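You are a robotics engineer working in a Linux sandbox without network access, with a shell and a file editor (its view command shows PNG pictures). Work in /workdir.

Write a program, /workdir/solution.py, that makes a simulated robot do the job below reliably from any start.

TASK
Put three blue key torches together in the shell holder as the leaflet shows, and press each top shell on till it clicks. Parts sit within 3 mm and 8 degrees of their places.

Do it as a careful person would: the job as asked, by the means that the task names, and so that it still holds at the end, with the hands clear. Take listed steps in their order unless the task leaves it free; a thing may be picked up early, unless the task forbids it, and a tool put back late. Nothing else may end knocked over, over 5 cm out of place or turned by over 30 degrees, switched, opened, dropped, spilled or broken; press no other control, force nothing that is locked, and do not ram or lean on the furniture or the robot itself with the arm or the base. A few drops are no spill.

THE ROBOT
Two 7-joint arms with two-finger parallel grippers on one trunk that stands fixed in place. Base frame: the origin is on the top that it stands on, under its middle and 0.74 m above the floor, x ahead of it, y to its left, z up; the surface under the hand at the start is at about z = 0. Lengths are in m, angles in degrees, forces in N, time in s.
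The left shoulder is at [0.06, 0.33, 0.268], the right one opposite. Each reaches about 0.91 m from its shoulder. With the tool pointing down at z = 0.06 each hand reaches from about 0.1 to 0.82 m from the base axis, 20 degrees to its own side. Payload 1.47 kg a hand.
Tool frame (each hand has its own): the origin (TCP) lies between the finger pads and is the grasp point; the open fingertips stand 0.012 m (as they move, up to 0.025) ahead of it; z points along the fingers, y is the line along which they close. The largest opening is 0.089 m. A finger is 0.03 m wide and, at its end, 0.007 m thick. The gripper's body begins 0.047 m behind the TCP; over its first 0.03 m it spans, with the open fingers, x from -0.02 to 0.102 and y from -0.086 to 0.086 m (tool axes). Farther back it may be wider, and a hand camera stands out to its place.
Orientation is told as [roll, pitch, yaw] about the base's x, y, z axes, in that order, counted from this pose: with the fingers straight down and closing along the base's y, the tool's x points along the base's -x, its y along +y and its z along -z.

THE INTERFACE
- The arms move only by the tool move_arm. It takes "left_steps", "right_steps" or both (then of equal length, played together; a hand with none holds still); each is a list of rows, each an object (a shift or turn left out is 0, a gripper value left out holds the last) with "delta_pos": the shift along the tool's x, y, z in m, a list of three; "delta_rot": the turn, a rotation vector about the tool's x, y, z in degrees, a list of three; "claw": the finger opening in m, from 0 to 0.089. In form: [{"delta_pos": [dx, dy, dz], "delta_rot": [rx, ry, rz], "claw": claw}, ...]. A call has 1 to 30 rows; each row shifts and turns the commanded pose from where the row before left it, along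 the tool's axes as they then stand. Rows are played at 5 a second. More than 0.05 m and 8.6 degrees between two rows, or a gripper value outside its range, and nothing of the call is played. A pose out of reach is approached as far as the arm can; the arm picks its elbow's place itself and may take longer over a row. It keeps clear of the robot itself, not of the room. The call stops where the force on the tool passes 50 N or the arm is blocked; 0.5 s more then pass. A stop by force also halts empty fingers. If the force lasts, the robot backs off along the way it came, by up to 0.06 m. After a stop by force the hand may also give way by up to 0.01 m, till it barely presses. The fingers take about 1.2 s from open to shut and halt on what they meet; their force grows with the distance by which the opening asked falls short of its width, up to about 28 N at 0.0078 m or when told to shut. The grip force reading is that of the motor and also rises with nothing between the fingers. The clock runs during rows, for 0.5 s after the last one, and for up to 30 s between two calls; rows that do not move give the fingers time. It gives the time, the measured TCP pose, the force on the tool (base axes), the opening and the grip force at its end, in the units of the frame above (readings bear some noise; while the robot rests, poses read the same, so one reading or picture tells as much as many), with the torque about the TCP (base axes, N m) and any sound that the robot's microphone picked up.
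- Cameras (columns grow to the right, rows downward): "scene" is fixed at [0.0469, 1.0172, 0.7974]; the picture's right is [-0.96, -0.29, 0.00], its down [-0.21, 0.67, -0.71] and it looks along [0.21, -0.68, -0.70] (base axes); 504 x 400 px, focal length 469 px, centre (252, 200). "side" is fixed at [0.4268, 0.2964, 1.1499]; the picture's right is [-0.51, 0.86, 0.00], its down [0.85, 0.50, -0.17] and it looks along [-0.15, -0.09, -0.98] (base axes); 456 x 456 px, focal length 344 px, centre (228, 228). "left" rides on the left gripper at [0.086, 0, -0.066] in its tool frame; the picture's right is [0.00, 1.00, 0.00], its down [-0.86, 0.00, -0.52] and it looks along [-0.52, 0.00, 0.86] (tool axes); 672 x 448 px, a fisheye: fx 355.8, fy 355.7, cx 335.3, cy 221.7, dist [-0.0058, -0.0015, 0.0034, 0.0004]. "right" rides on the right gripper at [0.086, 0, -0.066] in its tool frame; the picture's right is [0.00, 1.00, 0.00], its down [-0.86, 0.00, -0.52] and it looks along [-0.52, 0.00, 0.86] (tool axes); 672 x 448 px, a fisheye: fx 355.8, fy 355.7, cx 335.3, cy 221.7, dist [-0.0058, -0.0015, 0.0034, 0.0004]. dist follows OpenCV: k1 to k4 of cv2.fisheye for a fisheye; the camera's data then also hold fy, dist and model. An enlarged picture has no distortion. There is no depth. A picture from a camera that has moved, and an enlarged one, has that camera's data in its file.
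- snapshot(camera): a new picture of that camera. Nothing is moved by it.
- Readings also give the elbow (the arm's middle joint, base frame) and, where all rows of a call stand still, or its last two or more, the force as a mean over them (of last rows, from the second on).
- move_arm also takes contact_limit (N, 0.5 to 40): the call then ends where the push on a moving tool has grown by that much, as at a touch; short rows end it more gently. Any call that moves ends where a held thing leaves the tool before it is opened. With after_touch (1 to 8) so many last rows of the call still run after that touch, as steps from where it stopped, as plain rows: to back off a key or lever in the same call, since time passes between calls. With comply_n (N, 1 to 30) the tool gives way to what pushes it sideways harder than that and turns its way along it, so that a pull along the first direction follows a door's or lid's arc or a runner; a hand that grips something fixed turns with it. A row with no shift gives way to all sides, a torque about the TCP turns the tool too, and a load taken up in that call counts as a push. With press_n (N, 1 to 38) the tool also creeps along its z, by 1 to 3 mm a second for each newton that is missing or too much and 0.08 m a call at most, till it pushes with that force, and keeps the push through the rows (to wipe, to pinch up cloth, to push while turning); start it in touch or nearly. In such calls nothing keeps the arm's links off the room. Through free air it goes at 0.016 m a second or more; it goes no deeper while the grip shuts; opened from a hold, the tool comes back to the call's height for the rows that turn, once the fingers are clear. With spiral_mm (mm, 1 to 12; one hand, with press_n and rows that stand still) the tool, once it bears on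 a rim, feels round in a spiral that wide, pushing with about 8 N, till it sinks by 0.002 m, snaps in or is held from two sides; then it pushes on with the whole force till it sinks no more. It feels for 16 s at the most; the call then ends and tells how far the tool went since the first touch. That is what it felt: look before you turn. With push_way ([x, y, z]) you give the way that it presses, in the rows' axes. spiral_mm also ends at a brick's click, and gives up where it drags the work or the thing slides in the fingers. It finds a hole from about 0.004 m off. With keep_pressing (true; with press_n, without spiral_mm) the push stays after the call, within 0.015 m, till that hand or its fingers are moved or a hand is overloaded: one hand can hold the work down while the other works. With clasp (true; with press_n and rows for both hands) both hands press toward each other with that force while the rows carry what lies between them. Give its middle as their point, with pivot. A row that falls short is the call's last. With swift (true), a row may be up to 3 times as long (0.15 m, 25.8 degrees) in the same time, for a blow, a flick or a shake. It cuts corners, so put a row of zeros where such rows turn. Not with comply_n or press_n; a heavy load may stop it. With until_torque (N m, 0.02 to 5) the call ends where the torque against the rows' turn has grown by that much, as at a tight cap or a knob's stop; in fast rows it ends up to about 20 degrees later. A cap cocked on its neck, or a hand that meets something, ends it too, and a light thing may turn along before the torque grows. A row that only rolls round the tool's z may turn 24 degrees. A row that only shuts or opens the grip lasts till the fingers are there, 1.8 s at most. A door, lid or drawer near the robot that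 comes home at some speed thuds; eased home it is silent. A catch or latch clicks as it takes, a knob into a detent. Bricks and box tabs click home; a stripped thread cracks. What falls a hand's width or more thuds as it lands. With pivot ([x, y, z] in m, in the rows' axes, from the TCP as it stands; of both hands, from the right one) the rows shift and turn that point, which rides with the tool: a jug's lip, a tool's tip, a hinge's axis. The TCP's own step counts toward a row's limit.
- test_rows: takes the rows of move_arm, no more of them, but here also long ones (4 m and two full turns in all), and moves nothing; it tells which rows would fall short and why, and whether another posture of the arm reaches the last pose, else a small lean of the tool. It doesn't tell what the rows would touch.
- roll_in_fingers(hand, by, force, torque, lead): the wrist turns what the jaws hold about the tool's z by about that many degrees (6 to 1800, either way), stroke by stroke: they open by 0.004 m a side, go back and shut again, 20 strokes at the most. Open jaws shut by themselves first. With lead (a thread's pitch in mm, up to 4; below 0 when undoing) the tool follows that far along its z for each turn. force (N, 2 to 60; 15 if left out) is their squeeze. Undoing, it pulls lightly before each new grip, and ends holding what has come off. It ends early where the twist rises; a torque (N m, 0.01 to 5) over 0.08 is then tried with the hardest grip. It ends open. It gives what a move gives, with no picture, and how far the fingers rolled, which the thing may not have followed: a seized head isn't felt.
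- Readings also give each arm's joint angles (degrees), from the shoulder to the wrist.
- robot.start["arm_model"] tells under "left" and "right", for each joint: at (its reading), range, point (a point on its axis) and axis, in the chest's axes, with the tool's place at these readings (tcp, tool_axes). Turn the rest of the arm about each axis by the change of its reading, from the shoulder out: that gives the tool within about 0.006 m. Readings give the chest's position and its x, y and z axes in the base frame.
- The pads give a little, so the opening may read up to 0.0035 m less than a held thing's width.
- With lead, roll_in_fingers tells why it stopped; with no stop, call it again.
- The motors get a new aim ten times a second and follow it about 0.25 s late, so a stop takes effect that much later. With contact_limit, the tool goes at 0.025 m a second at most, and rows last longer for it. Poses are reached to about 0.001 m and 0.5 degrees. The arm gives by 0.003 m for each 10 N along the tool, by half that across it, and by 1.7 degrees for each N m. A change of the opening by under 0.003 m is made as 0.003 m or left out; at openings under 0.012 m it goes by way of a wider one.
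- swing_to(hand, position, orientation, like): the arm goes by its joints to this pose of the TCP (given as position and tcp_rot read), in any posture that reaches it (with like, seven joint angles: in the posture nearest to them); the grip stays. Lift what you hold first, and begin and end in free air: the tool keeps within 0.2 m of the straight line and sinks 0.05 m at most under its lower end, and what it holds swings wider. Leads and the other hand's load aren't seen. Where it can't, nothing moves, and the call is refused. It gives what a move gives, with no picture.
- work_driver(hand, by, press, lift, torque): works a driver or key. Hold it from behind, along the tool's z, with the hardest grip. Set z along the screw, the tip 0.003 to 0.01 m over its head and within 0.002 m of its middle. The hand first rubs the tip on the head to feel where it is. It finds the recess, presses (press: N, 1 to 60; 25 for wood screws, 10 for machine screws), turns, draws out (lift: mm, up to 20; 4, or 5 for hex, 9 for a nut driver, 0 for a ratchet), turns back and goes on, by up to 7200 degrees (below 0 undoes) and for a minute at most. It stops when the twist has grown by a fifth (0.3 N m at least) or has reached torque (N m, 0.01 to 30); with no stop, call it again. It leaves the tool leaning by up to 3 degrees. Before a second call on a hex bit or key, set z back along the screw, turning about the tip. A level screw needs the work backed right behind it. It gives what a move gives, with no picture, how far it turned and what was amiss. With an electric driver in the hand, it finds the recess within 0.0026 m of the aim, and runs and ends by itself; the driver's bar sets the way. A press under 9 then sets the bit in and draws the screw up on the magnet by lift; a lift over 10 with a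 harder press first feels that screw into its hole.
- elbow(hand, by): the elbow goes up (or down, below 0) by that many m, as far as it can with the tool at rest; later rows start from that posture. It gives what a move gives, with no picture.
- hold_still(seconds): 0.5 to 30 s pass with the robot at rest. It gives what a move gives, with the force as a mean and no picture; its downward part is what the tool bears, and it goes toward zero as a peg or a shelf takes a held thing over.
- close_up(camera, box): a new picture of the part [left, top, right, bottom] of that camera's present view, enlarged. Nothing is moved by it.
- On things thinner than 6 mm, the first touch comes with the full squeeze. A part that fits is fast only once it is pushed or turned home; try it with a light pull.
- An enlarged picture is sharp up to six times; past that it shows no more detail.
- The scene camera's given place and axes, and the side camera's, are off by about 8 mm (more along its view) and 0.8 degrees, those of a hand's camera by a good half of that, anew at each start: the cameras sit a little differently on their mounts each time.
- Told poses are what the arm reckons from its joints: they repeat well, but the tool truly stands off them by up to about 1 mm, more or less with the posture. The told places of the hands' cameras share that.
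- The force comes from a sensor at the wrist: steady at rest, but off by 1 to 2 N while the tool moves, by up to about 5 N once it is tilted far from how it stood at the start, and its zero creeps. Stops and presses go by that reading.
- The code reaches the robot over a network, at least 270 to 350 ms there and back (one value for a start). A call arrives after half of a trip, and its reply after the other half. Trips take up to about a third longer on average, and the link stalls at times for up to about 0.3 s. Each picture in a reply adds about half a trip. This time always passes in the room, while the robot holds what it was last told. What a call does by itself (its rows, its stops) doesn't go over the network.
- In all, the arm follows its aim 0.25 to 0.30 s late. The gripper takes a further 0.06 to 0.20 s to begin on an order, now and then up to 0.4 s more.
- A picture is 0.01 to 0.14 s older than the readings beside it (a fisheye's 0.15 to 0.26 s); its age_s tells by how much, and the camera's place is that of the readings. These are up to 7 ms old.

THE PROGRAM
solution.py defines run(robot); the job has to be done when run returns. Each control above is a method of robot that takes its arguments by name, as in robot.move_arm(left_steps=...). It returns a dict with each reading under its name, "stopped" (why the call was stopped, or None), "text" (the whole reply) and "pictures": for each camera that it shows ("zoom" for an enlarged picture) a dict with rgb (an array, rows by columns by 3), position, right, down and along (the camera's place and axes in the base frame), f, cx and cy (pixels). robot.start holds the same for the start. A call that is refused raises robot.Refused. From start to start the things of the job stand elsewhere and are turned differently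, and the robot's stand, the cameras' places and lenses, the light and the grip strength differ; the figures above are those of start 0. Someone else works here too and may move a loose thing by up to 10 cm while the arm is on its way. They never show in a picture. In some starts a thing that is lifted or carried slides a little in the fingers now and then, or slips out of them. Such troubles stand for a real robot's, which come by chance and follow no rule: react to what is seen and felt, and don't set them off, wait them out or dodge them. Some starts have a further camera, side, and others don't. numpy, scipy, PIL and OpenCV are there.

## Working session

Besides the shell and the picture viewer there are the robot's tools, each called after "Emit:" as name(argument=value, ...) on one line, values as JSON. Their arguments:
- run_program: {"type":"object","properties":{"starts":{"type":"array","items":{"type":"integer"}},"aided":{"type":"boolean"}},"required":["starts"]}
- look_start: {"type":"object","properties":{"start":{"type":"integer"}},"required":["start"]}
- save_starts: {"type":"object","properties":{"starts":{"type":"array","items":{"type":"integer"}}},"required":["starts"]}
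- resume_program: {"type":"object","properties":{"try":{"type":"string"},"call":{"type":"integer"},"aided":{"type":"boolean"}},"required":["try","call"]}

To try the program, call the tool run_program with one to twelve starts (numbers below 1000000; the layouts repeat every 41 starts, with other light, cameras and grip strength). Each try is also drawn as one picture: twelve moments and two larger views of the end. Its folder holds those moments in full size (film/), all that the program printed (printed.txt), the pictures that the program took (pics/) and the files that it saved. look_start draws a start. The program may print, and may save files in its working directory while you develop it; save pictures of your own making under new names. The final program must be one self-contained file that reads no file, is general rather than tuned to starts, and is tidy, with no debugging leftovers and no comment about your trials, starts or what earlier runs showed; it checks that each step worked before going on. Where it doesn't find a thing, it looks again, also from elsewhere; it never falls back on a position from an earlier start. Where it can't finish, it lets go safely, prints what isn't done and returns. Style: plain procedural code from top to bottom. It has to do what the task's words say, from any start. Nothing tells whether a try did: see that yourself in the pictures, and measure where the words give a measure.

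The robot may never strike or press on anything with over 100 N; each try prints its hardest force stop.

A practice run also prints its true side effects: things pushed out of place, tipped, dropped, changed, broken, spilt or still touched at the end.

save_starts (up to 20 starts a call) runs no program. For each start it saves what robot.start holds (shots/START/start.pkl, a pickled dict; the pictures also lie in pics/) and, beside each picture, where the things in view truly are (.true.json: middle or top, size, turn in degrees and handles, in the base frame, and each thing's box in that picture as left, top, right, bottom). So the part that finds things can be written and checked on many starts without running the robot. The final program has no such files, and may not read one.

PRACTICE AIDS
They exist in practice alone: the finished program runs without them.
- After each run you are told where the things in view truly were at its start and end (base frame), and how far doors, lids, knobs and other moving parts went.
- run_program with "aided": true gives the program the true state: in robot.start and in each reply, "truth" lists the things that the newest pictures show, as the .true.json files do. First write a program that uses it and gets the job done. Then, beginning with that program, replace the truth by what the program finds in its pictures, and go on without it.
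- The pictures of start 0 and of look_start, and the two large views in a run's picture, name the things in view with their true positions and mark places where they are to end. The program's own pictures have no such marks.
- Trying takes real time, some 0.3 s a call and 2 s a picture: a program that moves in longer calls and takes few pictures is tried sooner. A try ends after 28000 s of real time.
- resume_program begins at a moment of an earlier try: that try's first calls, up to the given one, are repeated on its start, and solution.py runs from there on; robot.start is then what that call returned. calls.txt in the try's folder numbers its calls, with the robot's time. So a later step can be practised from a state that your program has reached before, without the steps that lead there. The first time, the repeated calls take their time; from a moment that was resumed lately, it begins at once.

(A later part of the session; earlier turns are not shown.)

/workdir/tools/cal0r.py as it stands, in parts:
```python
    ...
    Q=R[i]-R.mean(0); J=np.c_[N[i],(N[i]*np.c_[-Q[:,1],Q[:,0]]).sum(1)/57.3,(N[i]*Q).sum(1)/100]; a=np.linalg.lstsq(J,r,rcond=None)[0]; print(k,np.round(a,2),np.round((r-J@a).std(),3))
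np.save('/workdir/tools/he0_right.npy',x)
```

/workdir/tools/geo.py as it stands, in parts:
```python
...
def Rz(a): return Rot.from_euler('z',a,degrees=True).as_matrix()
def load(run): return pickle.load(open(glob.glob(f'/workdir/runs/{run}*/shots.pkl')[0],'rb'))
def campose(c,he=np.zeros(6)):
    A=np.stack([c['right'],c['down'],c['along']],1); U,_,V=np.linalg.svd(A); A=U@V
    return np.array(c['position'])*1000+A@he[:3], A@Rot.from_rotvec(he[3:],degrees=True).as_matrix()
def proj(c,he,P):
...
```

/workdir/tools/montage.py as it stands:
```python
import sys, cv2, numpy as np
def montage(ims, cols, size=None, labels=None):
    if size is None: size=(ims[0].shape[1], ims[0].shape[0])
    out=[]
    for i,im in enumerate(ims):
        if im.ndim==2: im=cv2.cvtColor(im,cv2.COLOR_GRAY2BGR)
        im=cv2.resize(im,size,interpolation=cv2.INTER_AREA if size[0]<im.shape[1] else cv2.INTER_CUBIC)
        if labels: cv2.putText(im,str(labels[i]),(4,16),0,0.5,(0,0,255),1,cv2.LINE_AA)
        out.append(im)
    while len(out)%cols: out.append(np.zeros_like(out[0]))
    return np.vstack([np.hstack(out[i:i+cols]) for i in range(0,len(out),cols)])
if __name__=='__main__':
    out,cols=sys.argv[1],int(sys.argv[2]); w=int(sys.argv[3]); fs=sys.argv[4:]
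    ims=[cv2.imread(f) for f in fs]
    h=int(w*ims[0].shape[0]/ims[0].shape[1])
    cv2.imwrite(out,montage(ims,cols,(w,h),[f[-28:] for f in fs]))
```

View /workdir/v/m.png

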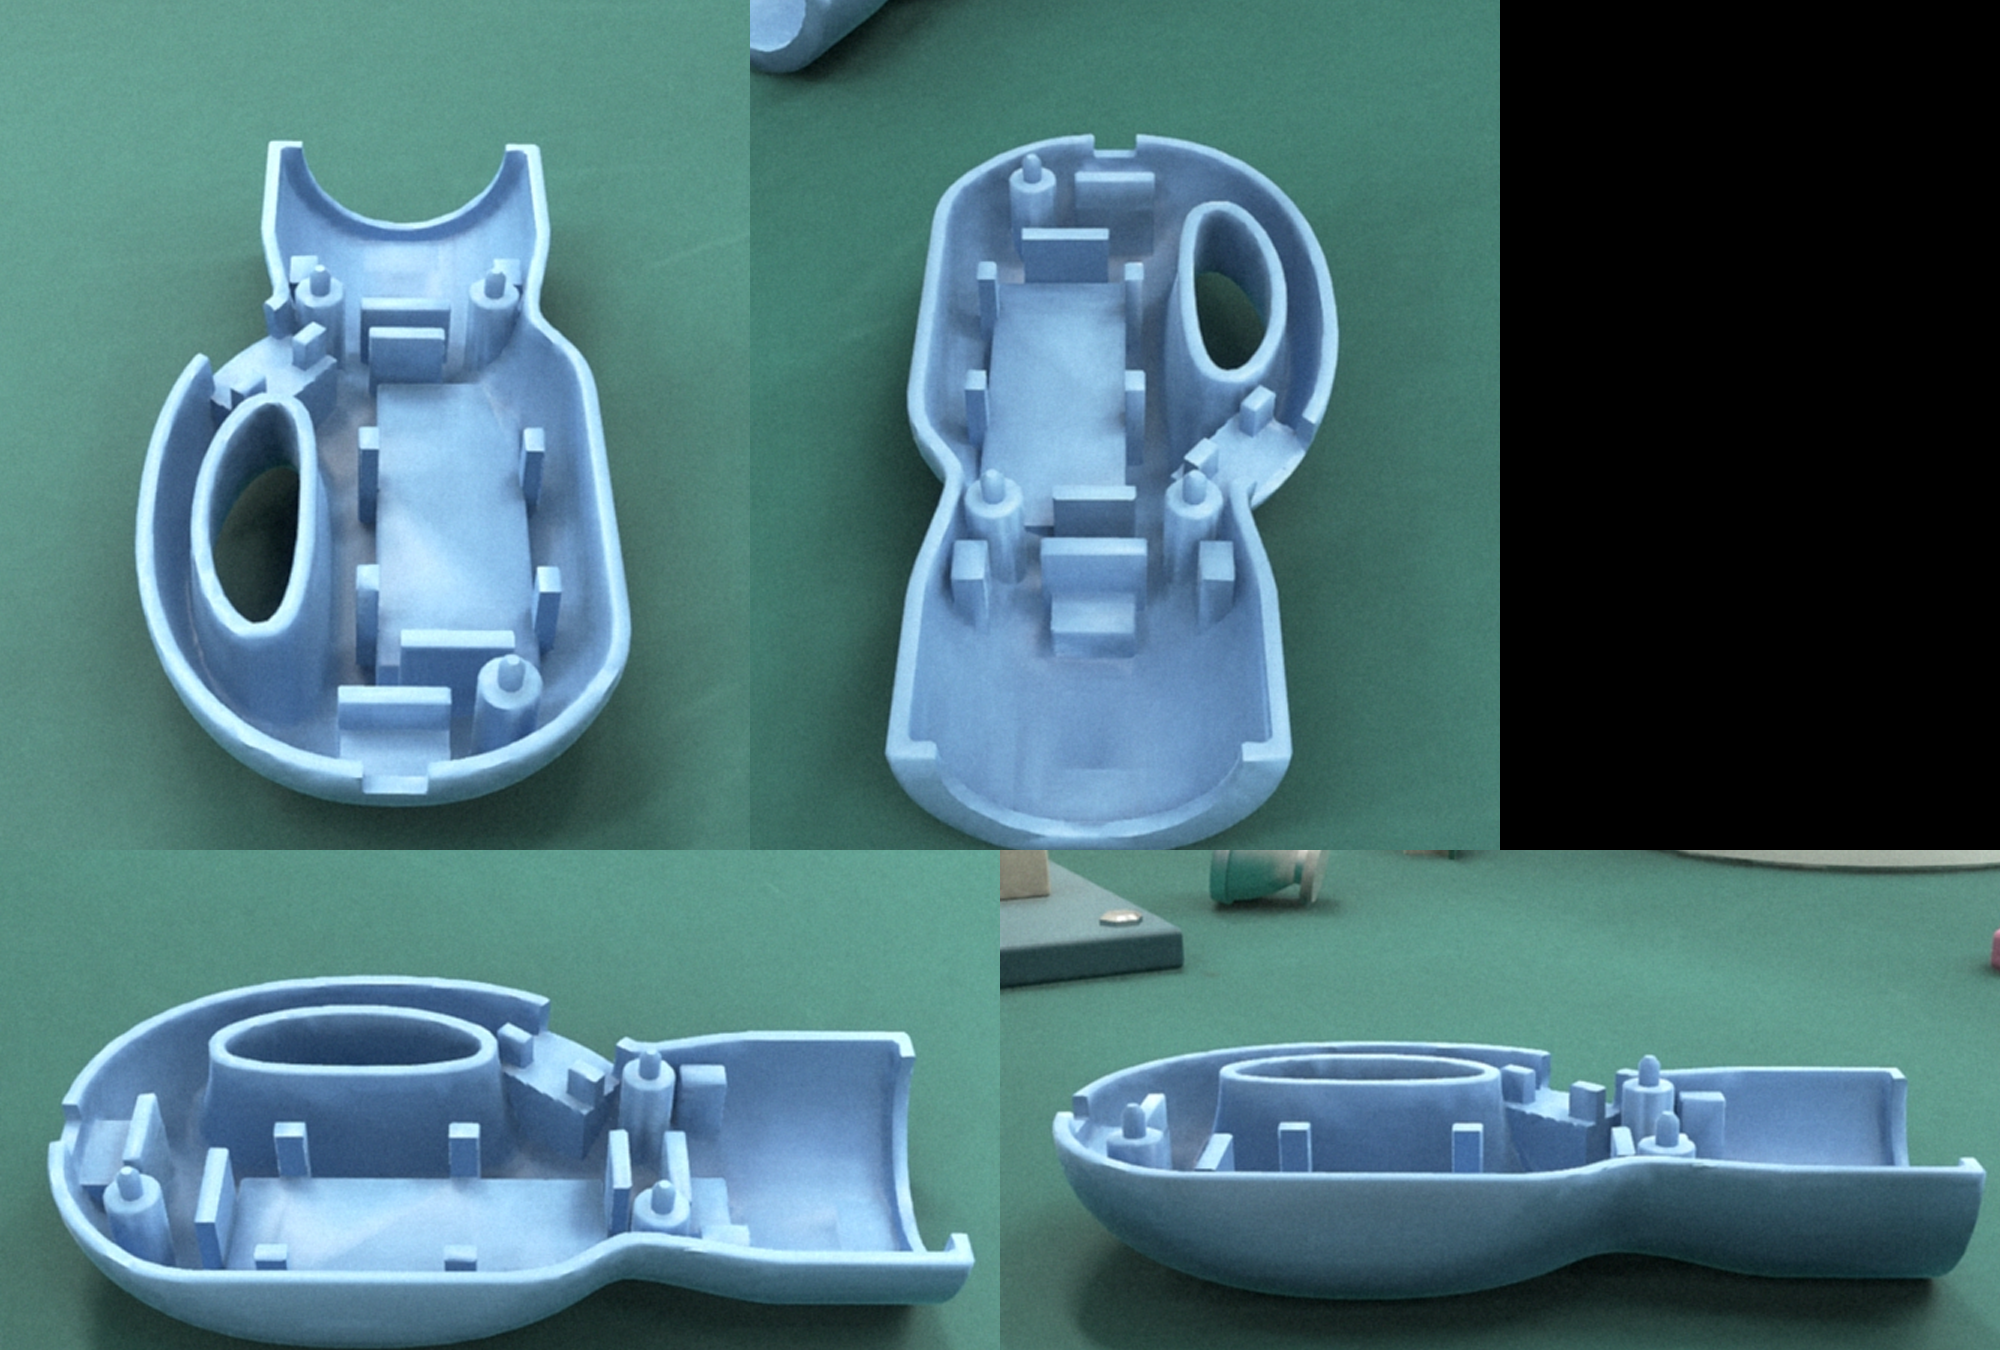

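```bash
mkdir -p /workdir/src; cd /workdir/src; cat > 00_head.py <<'E'
"""Assemble three key torches in the shell holder.

Lengths are in mm and angles in degrees, except at the robot's interface.
A pose is a 4 x 4 matrix. A torch's frame has x along the lamp's axis towards
the mouth, y towards the finger hole, and z = 0 under its bottom shell.
"""
import cv2
import numpy as np
from scipy import ndimage
from scipy.spatial import cKDTree
from scipy.spatial.transform import Rotation

# ------------------------------------------------------------------ poses


def shift(x=0.0, y=0.0, z=0.0):
    pose = np.eye(4)
    pose[:3, 3] = x, y, z
    return pose


def turn(x=0.0, y=0.0, z=0.0):
    """The pose that turns by this rotation vector."""
    pose = np.eye(4)
    pose[:3, :3] = cv2.Rodrigues(np.radians([x, y, z], dtype=float))[0]
    return pose


def pose_from(six):
    return shift(*six[:3]) @ turn(*six[3:6])


def six_of(pose):
    return np.r_[pose[:3, 3], Rotation.from_matrix(pose[:3, :3]).as_rotvec(degrees=True)]


def inverse(pose):
    return np.linalg.inv(pose)


def apply(pose, points):
    return np.asarray(points, float) @ pose[:3, :3].T + pose[:3, 3]


def yaw_of(pose):
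    return np.degrees(np.arctan2(pose[1, 0], pose[0, 0]))


def norm(vectors):
    return np.linalg.norm(vectors, axis=-1)


def gap_between(a, b):
    """Distance and angle between two poses."""
    six = six_of(inverse(a) @ b)
    return norm(six[:3]), norm(six[3:])


E
cat > 10_mesh.py <<'E'
# ------------------------------------------------------------------ meshes


def loft(rings, closed=True, caps=False):
    """A surface through rows of points, as vertices, triangles and wires."""
    rings = np.asarray(rings, float)
    index = np.arange(rings.size // 3).reshape(rings.shape[:2])
    a = index if closed else index[:, :-1]
    b = np.roll(index, -1, 1)[:, :a.shape[1]]
    faces = [np.stack([a[:-1], b[:-1], b[1:]], -1), np.stack([a[:-1], b[1:], a[1:]], -1)]
    if caps:
        faces += [np.stack([np.full(len(r) - 2, r[0]), r[1:-1], r[2:]], -1) for r in index[[0, -1]]]
    return rings.reshape(-1, 3), np.vstack([f.reshape(-1, 3) for f in faces]), np.zeros((0, 2), int)


def wire(line, z, closed=True):
    """A level line that shows as an edge and hides nothing."""
    a = np.arange(len(line) - (not closed))
    return np.c_[line, np.full(len(line), z)], np.zeros((0, 3), int), np.c_[a, (a + 1) % len(line)]


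def moved(pose, piece):
    return (apply(pose, piece[0]),) + piece[1:]


def rectangle(x0, x1, y0, y1):
    return np.array([(x0, y0), (x1, y0), (x1, y1), (x0, y1)], float)


def circle(radius, count=24):
    angles = np.arange(count) * 2 * np.pi / count
    return radius * np.c_[np.cos(angles), np.sin(angles)]


def prism(line, z0, z1):
    return loft([wire(line, z)[0] for z in (z0, z1)], caps=True)


def box(x0, x1, y0, y1, z0, z1):
    return prism(rectangle(x0, x1, y0, y1), z0, z1)


def lathe(profile, count=24, caps=True):
    """A body round the z axis, from (z, radius) pairs."""
    return loft([wire(circle(r, count), z)[0] for z, r in profile], caps=caps)


def mesh(pieces):
    """Join pieces, and list each edge with the two vertices that face it."""
    starts = np.cumsum([0] + [len(p[0]) for p in pieces])
    points = np.vstack([p[0] for p in pieces])
    faces = np.vstack([p[1] + s for p, s in zip(pieces, starts)])
    facing = {tuple(w + s): [] for p, s in zip(pieces, starts) for w in p[2]}
    for face in faces:
        for k in range(3):
            facing.setdefault(tuple(sorted(np.delete(face, k))), []).append(face[k])
    edges = np.array(list(facing))
    wings = np.array([w if len(w) == 2 else e for e, w in facing.items()])
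    along = points[edges[:, 1]] - points[edges[:, 0]]
    n0, n1 = (np.cross(along, points[w] - points[edges[:, 0]]) for w in wings.T)
    sharp = -(n0 * n1).sum(1) <= np.cos(np.radians(50)) * norm(n0) * norm(n1)
    return dict(points=points, faces=faces, edges=edges, wings=wings, sharp=sharp)


E
cat > 20_fit.py <<'E'
# ------------------------------------------------------------------ fitting meshes to pictures


def pixels(view, points):
    """Where points of the camera's frame show in the picture."""
    x, y, z = np.moveaxis(points, -1, 0)
    if 'dist' not in view:
        z = np.maximum(z, 1.0)
        return np.stack([view['f'] * x / z, view['f'] * y / z], -1) + view['centre']
    radius = np.hypot(x, y) + 1e-9
    angle = np.arctan2(radius, z)
    scale = view['f'] * angle * np.polyval(np.r_[view['dist'][::-1], 1], np.minimum(angle, 1.3) ** 2) / radius
    return np.stack([x * scale, y * scale], -1) + view['centre']


def cross2(a, b):
    return a[..., 0] * b[..., 1] - a[..., 1] * b[..., 0]


def hidden(points, triangles):
    """Which points lie behind one of the triangles; all in the camera's frame."""
    triangles = triangles[(triangles[..., 2] > 5).all(1)]
    spots = points[:, :2] / points[:, 2:]
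    corners = triangles[..., :2] / triangles[..., 2:]
    inside = ((spots[:, None] >= corners.min(1)) & (spots[:, None] <= corners.max(1))).all(2)
    i, k = np.nonzero(inside)
    arms = corners[k] - spots[i, None]
    shares = cross2(np.roll(arms, -1, 1), np.roll(arms, -2, 1))
    shares /= shares.sum(1, keepdims=True) + 1e-15
    behind = (shares > -1e-6).all(1) & ((shares / triangles[k, :, 2]).sum(1) * (points[i, 2] - 0.6) > 1)
    return np.bincount(i[behind], minlength=len(points)) > 0


def edge_samples(model, pose, view, count):
    """Points along the model's edges that the camera sees, and the edges' normals in the picture.

    pose is the model's place in the camera's frame.
    """
    points = apply(pose, model['points'])
    spots = pixels(view, points)
    a, b = model['edges'].T
    along = spots[b] - spots[a]
    sides = [cross2(along, spots[w] - spots[a]) for w in model['wings'].T]
    length = np.cumsum(norm(along) * (model['sharp'] | (sides[0] * sides[1] > 0)))
    at = (np.arange(count) + 0.5) * length[-1] / count
    k = np.searchsorted(length, at)
    share = ((length[k] - at) / norm(along[k]))[:, None]
    seen = points[a[k]] * share + points[b[k]] * (1 - share)
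    spot = pixels(view, seen)
    size = view['image'].shape[1::-1]
    good = ((spot > 4) & (spot < np.array(size) - 5)).all(1) & (seen[:, 2] > 20)
    good[good] = ~hidden(seen[good], np.vstack([points[model['faces']], view['screens']]))
    normals = along[k, ::-1] * [1, -1] / norm(along[k])[:, None]
    return apply(inverse(pose), seen[good]), normals[good]


def lookup(image, spots):
    """The image's values at fractional pixels; spots has three or more axes."""
    flat = spots.reshape(spots.shape[0], -1, 2).astype(np.float32)
    values = cv2.remap(image, flat, None, cv2.INTER_LINEAR, borderMode=cv2.BORDER_REPLICATE)
    return values.reshape(spots.shape[:-1] + image.shape[2:])


def edge_strength(view, slope):
    """From 0 to 1, how surely this change of colour per pixel is an edge."""
    return slope ** 2 / (slope ** 2 + view['faint'] ** 2)


def edge_offers(view, spots, normals, reach):
    """The strongest edges along each normal: how many pixels away, and how sure."""
    steps = np.arange(-reach - 2, reach + 3)
    beside = np.arange(-4, 5, 2)[:, None] * (normals[:, None, ::-1] * [1, -1])
    lines = spots[:, None, None] + steps[:, None, None] * normals[:, None, None] + beside[:, None]
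    colours = lookup(view['image'], lines).mean(2)
    slope = norm(colours[:, 2:] - colours[:, :-2]) / 2
    left, middle, right = slope[:, :-2], slope[:, 1:-1], slope[:, 2:]
    peaks = np.where((middle > left) & (middle >= right), middle, 0)
    places = steps[2:-2] + np.clip(0.5 * (left - right) / np.minimum(left + right - 2 * middle, -1e-6), -1, 1)
    best = np.argsort(-peaks, 1)[:, :4]
    return np.take_along_axis(places, best, 1), edge_strength(view, np.take_along_axis(peaks, best, 1))


def fit(model, views, place, values, leeway, spreads=(1.0, 0.4, 0.15), count=900):
    """Change the values till the model's edges lie on the pictures' edges.

    place(values, view) is the model's pose in that camera's frame. leeway is how far each
    value may stray from 0, and spreads how far off the edges may lie in each round.
    Returns the values and the share of the edges that was found.
    """
    values = np.array(values, float)
    found = 0.0
    for spread in spreads:
        sets = []
        for view in views:
            pose = place(values, view)
            points, normals = edge_samples(model, pose, view, count)
            if len(points) < 20:
                continue
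            seen = apply(pose, points)
            grain = np.median(seen[:, 2]) / view['f']
            spots = pixels(view, seen)
            places, sure = edge_offers(view, spots, normals, int(2.5 * spread / grain) + 2)
            sets.append((view, points, normals * grain, spots, places * grain, sure))
        if not sets:
            return values, 0.0
        places, sure = (np.vstack([s[k] for s in sets]) for k in (4, 5))

        def offsets(v):
            return np.concatenate([((pixels(view, apply(place(v, view), points)) - spots) * normals).sum(1)
                                   for view, points, normals, spots, _, _ in sets])

        start = values.copy()
        base = offsets(start)
        slopes = np.stack([(offsets(start + d) - base) / 0.01 for d in 0.01 * np.eye(len(start))], 1)
        for width in np.geomspace(spread, max(0.45 * spread, 0.1), 12):
            misses = places - (slopes @ (values - start))[:, None]
            votes = sure * np.exp(-0.5 * (misses / width) ** 2)
            found = votes.max(1).mean()
            votes /= votes.sum(1, keepdims=True) + 0.25
            trust = 60 * len(sets) / len(votes) / (0.03 + 0.5 * width) ** 2
            normal = trust * (slopes.T * votes.sum(1)) @ slopes + np.diag(1 / np.square(leeway))
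            values += np.linalg.solve(normal, trust * slopes.T @ (votes * misses).sum(1) - values / np.square(leeway))
    return values, found


E
cat > ../tools/vis.py <<'E'
import sys,glob,pickle
sys.path.insert(0,'/workdir/tools')
from montage import montage
for f in sorted(glob.glob('/workdir/src/[0-8]*.py')): exec(compile(open(f).read(),f,'exec'))
def load(run): return pickle.load(open(glob.glob(f'/workdir/runs/{run}*/shots.pkl')[0],'rb'))
def oldview(s):
    he=np.load(f"/workdir/tools/he0_{s['hand']}.npy")[:6]
    A=np.stack([s['right'],s['down'],s['along']],1); U,_,V=np.linalg.svd(A); T=np.eye(4); T[:3,:3]=U@V; T[:3,3]=np.array(s['position'])*1000
    img=cv2.GaussianBlur(s['rgb'].astype(np.float32),(0,0),1.0)
    return dict(f=s['f'],centre=np.array([s['cx'],s['cy']])-0.5,told=T,pose=T@pose_from(he),image=img,rgb=s['rgb'],faint=2.5,screens=np.zeros((0,3,3)))
def draw(view,items,scale=1.0,crop=True,flip=True):
    im=cv2.resize(np.ascontiguousarray(view['rgb'][:,:,::-1]),None,fx=scale,fy=scale,interpolation=cv2.INTER_CUBIC); allp=[]
    for k,(model,T) in enumerate(items):
        pts,n=edge_samples(model,T,view,1200)
        uv=(pixels(view,apply(T,pts))+0.5)*scale-0.5; allp.append(uv)
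        for u in uv: cv2.circle(im,(int(u[0]*16),int(u[1]*16)),10,[(0,0,255),(0,255,255),(255,0,255)][k%3],-1,cv2.LINE_AA,4)
    allp=np.vstack(allp)
    if crop and len(allp):
        lo=np.maximum(allp.min(0)-15,0).astype(int); hi=(allp.max(0)+15).astype(int); im=im[lo[1]:hi[1],lo[0]:hi[0]]
    return np.ascontiguousarray(im[::-1,::-1]) if flip else im
def tile(ims,cols,w,h=None,labels=None,out='/workdir/v/m.png'):
    h=h or w; o=[]
    for im in ims:
        k=min(w/im.shape[1],h/im.shape[0]); r=cv2.resize(im,(max(1,int(im.shape[1]*k)),max(1,int(im.shape[0]*k))),interpolation=cv2.INTER_AREA if k<1 else cv2.INTER_CUBIC)
        z=np.zeros((h,w,3),np.uint8); z[:r.shape[0],:r.shape[1]]=r; o.append(z)
    cv2.imwrite(out,montage(o,cols,(w,h),labels))
def shapefit(build,p0,psig,views,T0,spreads=(1.0,0.6,0.4,0.25,0.15,0.15),count=2500,vsig=(0.3,0.3,0.3,0.1,0.1,0.1),gsig=(2,2,.3,.3,.3,2)):
    """fit shape parameters together with one common and one per-view pose"""
    p0=np.array(p0,float); p=p0.copy(); g=np.zeros(6); x=np.zeros((len(views),6)); nv=len(views)
    for spread in spreads:
        m=build(p); dm=[build(p+d)['points'] for d in 0.01*np.eye(len(p))]
        J=[];PL=[];SU=[]
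        for i,v in enumerate(views):
            pl=lambda g,xi: inverse(v['pose'])@T0@pose_from(g)@pose_from(xi)
            T=pl(g,x[i]); pts,n=edge_samples(m,T,v,count)
            a,b=m['points'][m['edges'][:,0]],m['points'][m['edges'][:,1]]; ab=b-a
            ks=[];ts=[]
            for q in pts:
                t=np.clip(((q-a)*ab).sum(1)/((ab*ab).sum(1)+1e-12),0,1); k=norm(a+ab*t[:,None]-q).argmin(); ks.append(k); ts.append(t[k])
            ks=np.array(ks); ts=np.array(ts)[:,None]; at=lambda P:P[m['edges'][ks,0]]*(1-ts)+P[m['edges'][ks,1]]*ts
            seen=apply(T,pts); grain=np.median(seen[:,2])/v['f']; sp=pixels(v,seen)
            off=lambda T,P:((pixels(v,apply(T,P))-sp)*n).sum(1)*grain
            places,sure=edge_offers(v,sp,n,int(2.5*spread/grain)+2)
            j=np.zeros((len(pts),len(p)+6+6*nv))
            for k in range(len(p)): j[:,k]=off(T,at(dm[k]))/0.01
            for k,d in enumerate(0.01*np.eye(6)): j[:,len(p)+k]=off(pl(g+d,x[i]),pts)/0.01; j[:,len(p)+6+6*i+k]=off(pl(g,x[i]+d),pts)/0.01
            J.append(j);PL.append(places*grain);SU.append(sure)
        J=np.vstack(J);PL=np.vstack(PL);SU=np.vstack(SU)
        z0=np.r_[p-p0,g,x.ravel()]; z=z0.copy(); lee=np.r_[psig*np.ones(len(p)),gsig,np.tile(vsig,nv)]
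        for width in np.geomspace(spread,max(0.45*spread,0.08),10):
            mi=PL-(J@(z-z0))[:,None]; vo=SU*np.exp(-.5*(mi/width)**2); found=vo.max(1).mean(); vo/=vo.sum(1,keepdims=True)+0.25
            tr=0.3/(0.03+0.5*width)**2
            z+=np.linalg.solve(tr*(J.T*vo.sum(1))@J+np.diag(1/lee**2),tr*J.T@(vo*mi).sum(1)-z/lee**2)
        p=p0+z[:len(p)]; g=z[len(p):len(p)+6]; x=z[len(p)+6:].reshape(nv,6)
    print('found',round(found,3),'g',np.round(g,2)); print(np.round(x,2))
    return p,[inverse(v['pose'])@T0@pose_from(g)@pose_from(x[i]) for i,v in enumerate(views)]
np.set_printoptions(suppress=True,linewidth=160)
E
cd ../tools; cat > fit_small.py <<'E'
from vis import *
sh=load('007'); ims=[]
def cell(p): return mesh([box(p[0],p[1],-8.8,p[2],0,p[3]),box(-18.9,p[4],p[2],p[5],0,p[3]),box(p[6],p[7],p[5],p[8],p[9],p[10]),wire(rectangle(p[11],p[12],p[13],p[14]),p[3]),
   moved(shift((p[6]+p[7])/2,0,9)@turn(-90),lathe([(p[8],1.8),(p[15],1.8)],12))])
V=[oldview(s) for s in sh[0:6]]
p,Ts=shapefit(cell,[-18.5,9.9,3.45,18,18.9,5.05,11,17,7.55,6,12,-15,6.4,-5,1.45,8.8],0.5,V,shift(113,612,0)@turn(z=93)); print('cell',np.round(p,2))
ims+=[draw(v,[(cell(p),T)],1.5) for v,T in zip(V,Ts)][:6:2]
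def button(p):
    w,y0,y1,s,h,c,e,r,ch=p
    line=np.array([(-s,-5.9),(s,-5.9),(s,y0),(w,y0),(w,y1),(-w,y1),(-w,y0),(-s,y0)])
    def rr(inset,y):
        a=np.radians(np.arange(20)//5*90+np.arange(20)%5*22.5); q=np.c_[np.cos(a),np.sin(a)]; sg=np.array([(1,1),(-1,1),(-1,-1),(1,-1)])[np.arange(20)//5]
        xz=sg*[c-r,ch-r]+q*(r-inset); return np.c_[xz[:,0],np.full(20,y),xz[:,1]+h/2]
    return mesh([prism(line,0,h),loft([rr(0,y1)]+[rr(r*(1-np.cos(a)),e-r+r*np.sin(a)) for a in np.radians([0,30,60,85])],caps=True)])
V=[oldview(s) for s in sh[6:11]]
p,Ts=shapefit(button,[6.55,-2.2,-0.1,2.45,8,4.5,5.9,1.8,3.8],0.5,V,shift(161,561,0)@turn(z=88)@shift(0.1,-0.8)); print('button',np.round(p,2))
ims+=[draw(v,[(button(p),T)],3) for v,T in zip(V,Ts)][:6:2]
def ring(p):
    cx,ri,t,ch,x0,r0,x1,R,x2,rn,x3,x4,c2=p; ro=15
    return mesh([moved(shift(cx),lathe([(-t,ri),(-t,ro-ch),(-t+ch,ro),(t-ch,ro),(t,ro-ch),(t,ri),(-t,ri)],36,False)),
      moved(turn(y=90),lathe([(x0,r0),(x1,R),(x2-c2,R),(x2,R-c2),(x2,rn),(x3,rn),(x3,R-c2),(x3+c2,R),(x4-c2,R),(x4,R-c2)],16))])
V=[oldview(s) for s in sh[11:16]]
p,Ts=shapefit(ring,[-8.4,12.8,1.1,0.3,4.2,2.4,7,4.2,15.4,2,19,23.4,0.7],np.r_[1e-3,np.full(12,0.4)],V,shift(269,70.8,13),gsig=(2,2,1,2,2,2)); print('ring',np.round(p,2))
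ims+=[draw(v,[(ring(p),T)],1.5) for v,T in zip(V,Ts)][:6:2]
def refl(p):
    rd,xd,rn,xn,r1,r2,r3,r4,xr,R,xe,ri,c=p
    return mesh([moved(turn(y=90),lathe([(-11,rd-c),(-11+c,rd),(xd,rd),(xd,rn),(xn,rn),(-3,r1),(0.5,r2),(4,r3),(xr,r4),(xr,R),(xe,R),(xe,ri),(xn,4)],24))])
V=[oldview(s) for s in sh[22:27]]
p,Ts=shapefit(refl,[9.9,-9,5.8,-6,8.5,10.6,12.2,13.1,7.5,13.9,11,12.6,0.4],0.5,V,shift(451,-147,13.3)@turn(z=31)@turn(y=-14),gsig=(2,2,2,0.01,3,3)); print('refl',np.round(p,2))
ims+=[draw(v,[(refl(p),T)],1.5) for v,T in zip(V,Ts)][:6:2]
tile(ims,4,480,400)
E
time python3 fit_small.py
```

```text
found 0.838 g [ 0.21 -0.95 -0.34  0.08 -0.07 -0.08]
[[-0.35 -0.1  -0.18 -0.09 -0.01 -0.06]
 [-0.17  0.06 -0.28  0.01  0.06 -0.05]
 [ 0.42  0.18  0.04 -0.06 -0.16 -0.  ]
 [ 1.   -0.34 -0.17  0.07 -0.22  0.07]
 [-0.44 -0.05  0.12 -0.03  0.1  -0.01]
 [-0.46  0.23  0.13  0.11  0.22  0.05]]
cell [-18.39  10.13   3.46  17.84  19.12   5.09  11.64  17.66   7.91   6.01  11.83 -14.97   6.65  -4.97   3.44   9.15]
found 0.746 g [ 0.57 -0.08  0.09 -0.01 -0.22  0.65]
[[-0.52  0.04  0.07 -0.01  0.   -0.01]
 [-0.25  0.34 -0.04  0.07  0.03 -0.02]
 [ 0.51 -0.03  0.15  0.01 -0.02 -0.01]
 [ 0.23 -0.48  0.11 -0.1   0.03  0.06]
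 [ 0.04  0.13 -0.2   0.02 -0.07 -0.02]]
button [ 6.56 -2.19 -0.09  2.45  7.5   4.53  6.01  1.76  3.74]
found 0.779 g [ 0.41  0.54 -1.2   0.   -0.13  0.34]
[[ 0.2  -0.47 -0.66 -0.   -0.26  0.04]
 [ 0.36 -0.87 -0.14 -0.05  0.23  0.04]
 [ 0.29  0.35  0.01 -0.13  0.   -0.07]
 [-1.2   0.25  0.39  0.18  0.16  0.02]
 [ 0.35  0.75  0.28 -0.   -0.13 -0.04]]
ring [-8.4  13.21  1.03  0.01  3.71  2.63  6.77  4.27 14.82  1.95 18.8  22.98  0.89]
found 0.634 g [ 0.35 -0.51 -1.37  0.   -0.14 -0.62]
[[-0.4   0.37 -0.12  0.01 -0.03 -0.04]
 [-0.18 -0.06  0.17 -0.    0.36  0.03]
 [-0.   -0.45  0.15  0.02 -0.07 -0.01]
 [ 0.39 -0.18 -0.16 -0.   -0.1  -0.13]
 [ 0.2   0.31 -0.07 -0.   -0.16  0.15]]
refl [  9.52 -10.78   5.64  -5.89   8.21  10.35  12.    12.71   7.04  12.53  10.72  12.53   0.8 ]
real	0m23.985s
user	0m25.864s
sys	0m0.419s
```

View /workdir/v/m.png

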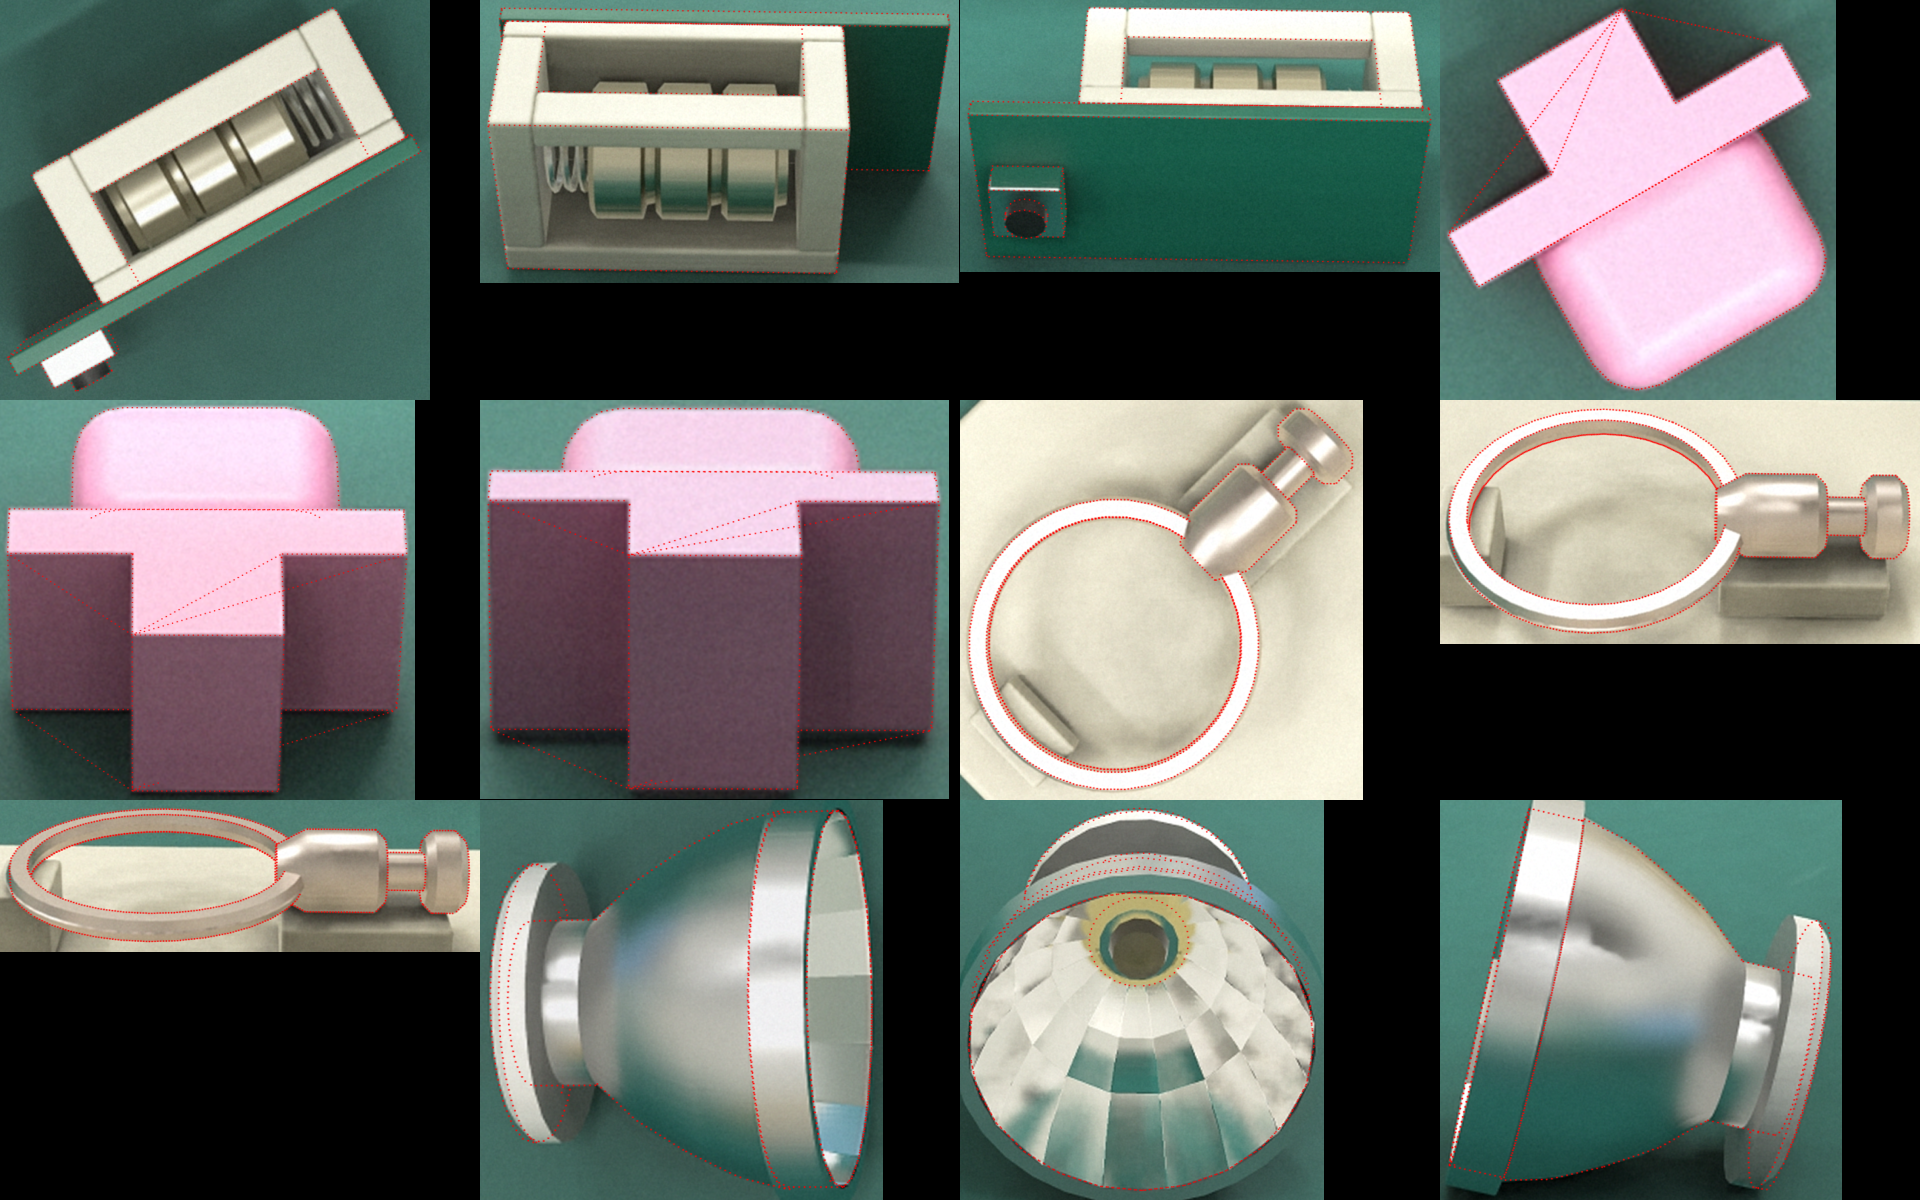

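```bash
cd /workdir/tools; python3 - <<'E'
import re
s=open('vis.py').read()
s=s.replace("def shapefit(build,p0,psig,views,T0,spreads=(1.0,0.6,0.4,0.25,0.15,0.15),count=2500,vsig=(0.3,0.3,0.3,0.1,0.1,0.1)","def shapefit(build,p0,psig,views,T0,spreads=(1.2,0.7,0.4,-1,0.3,0.2,0.15,0.12),count=2500,vsig=(0.5,0.5,0.4,0.1,0.1,0.15)")
s=s.replace("    for spread in spreads:\n        m=build(p)","    free=False\n    for spread in spreads:\n        if spread<0: free=True; continue\n        m=build(p)")
s=s.replace("lee=np.r_[psig*np.ones(len(p))","lee=np.r_[(psig if free else 1e-4)*np.ones(len(p))")
open('vis.py','w').write(s)
E
cat > fit_refl.py <<'E'
from vis import *
sh=load('007'); ims=[]
def refl(p):
    rd,xd,rn,xn,r1,r2,r3,r4,xr,R,xe,ri,c=p
    return mesh([moved(turn(y=90),lathe([(-11,rd-c),(-11+c,rd),(xd,rd),(xd,rn),(xn,rn),(-3,r1),(0.5,r2),(4,r3),(xr,r4),(xr,R),(xe,R),(xe,ri),(xn+1,4)],24))])
V=[oldview(s) for s in sh[22:27]]
p,Ts=shapefit(refl,[9.9,-8.8,5.7,-5.8,8.3,10.5,12.2,13.1,7.3,13.9,11,12.6,0.5],0.3,V,shift(451.3,-147.3,12)@turn(z=30.5)@turn(y=-14),gsig=(2,2,2,0.01,3,3)); print('refl',np.round(p,2))
ims+=[draw(v,[(refl(p),T)],1.5) for v,T in zip(V,Ts)]
def ring(p):
    cx,ri,t,ro,x0,r0,x1,R,x2,rn,x3,x4,c2,ch=p
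    return mesh([moved(shift(cx),lathe([(-t,ri),(-t,ro),(t,ro),(t,ri),(-t,ri)],36,False)),
      moved(turn(y=90),lathe([(x0,r0),(x1,R),(x2-c2,R),(x2,R-c2),(x2,rn),(x3,rn),(x3,R-c2),(x3+c2,R),(x4-c2,R),(x4,R-c2)],16))])
V=[oldview(s) for s in sh[11:16]]
p,Ts=shapefit(ring,[-8.2,13,1.1,15,4,2.6,7,4.25,15,2,19,23.2,0.9,0],np.r_[1e-3,np.full(13,0.3)],V,shift(269.3,71.2,12.5),gsig=(2,2,1,2,2,2)); print('ring',np.round(p,2))
ims+=[draw(v,[(ring(p),T)],1.5) for v,T in zip(V,Ts)][:6:2]
tile(ims,4,480,400)
cs=pickle.load(open('outline.pkl','rb')); c=max(cs,key=len)+[0,0.6]; h=min(cs,key=len)+[0,0.6]
xs=[-43.6,-42.8,-41.5,-39.5,-37,-34,-31,-28,-24,-19,-13,-7,-2,2,5,8,11,13,15,18,22,26,43.5]
for x in xs:
    k=abs(c[:,0]-x)<0.06; print((x,round(float(c[k,1].min()),1),round(float(c[k,1].max()),1)),end=', ')
print(); print(np.round(h[::len(h)//20],1).tolist())
E
python3 fit_refl.py
```

```text
found 0.786 g [ 0.57 -0.18 -0.09 -0.   -0.06 -0.15]
[[-0.37  0.46  0.04  0.02 -0.08 -0.04]
 [-0.21  0.09  0.14 -0.    0.48 -0.  ]
 [ 0.18 -0.37  0.28  0.   -0.07  0.04]
 [ 0.29 -0.33 -0.33 -0.03 -0.04 -0.11]
 [ 0.15  0.14 -0.14 -0.01 -0.3   0.11]]
refl [ 9.56 -8.41  5.66 -5.88  8.21 10.35 11.98 12.86  7.28 13.88 10.75 12.53  0.81]
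found 0.794 g [-0.01 -0.17  0.    0.01 -0.14  0.33]
[[ 0.21 -0.14 -0.19  0.   -0.21  0.05]
 [-0.29 -0.55 -0.19 -0.08  0.19  0.04]
 [ 0.26 -0.06  0.02 -0.05 -0.03 -0.04]
 [-0.51  0.56  0.4   0.15  0.18  0.02]
 [ 0.33  0.18 -0.05 -0.02 -0.14 -0.07]]
ring [-8.2  13.12  1.02 14.89  3.82  2.62  6.86  4.24 14.85  1.94 18.81 22.96  0.89 -0.  ]
(-43.6, -3.7, 6.3), (-42.8, -6.2, 9.8), (-41.5, -9.0, 12.2), (-39.5, -12.1, 14.1), (-37, -14.4, 17.9), (-34, -16.7, 20.2), (-31, -18.2, 21.9), (-28, -18.7, 23.1), (-24, -18.7, 24.3), (-19, -18.7, 25.1), (-13, -18.7, 25.5), (-7, -18.7, 25.1), (-2, -18.7, 24.4), (2, -18.7, 23.2), (5, -18.3, 22.1), (8, -17.0, 20.4), (11, -14.9, 18.2), (13, -14.2, 16.2), (15, -14.2, 14.5), (18, -14.6, 14.6), (22, -15.6, 15.5), (26, -16.2, 16.1), (43.5, -16.0, 16.1), 
[[-15.1, 18.7], [-12.3, 18.3], [-9.5, 18.0], [-6.7, 17.3], [-3.9, 16.0], [-1.8, 13.7], [-3.6, 11.6], [-6.4, 10.9], [-9.2, 10.5], [-12.0, 10.6], [-14.8, 10.6], [-17.6, 10.6], [-20.4, 10.6], [-23.2, 10.9], [-26.0, 11.4], [-28.4, 13.1], [-26.9, 15.6], [-24.1, 17.1], [-21.3, 17.9], [-18.5, 18.4], [-15.7, 18.7]]
```

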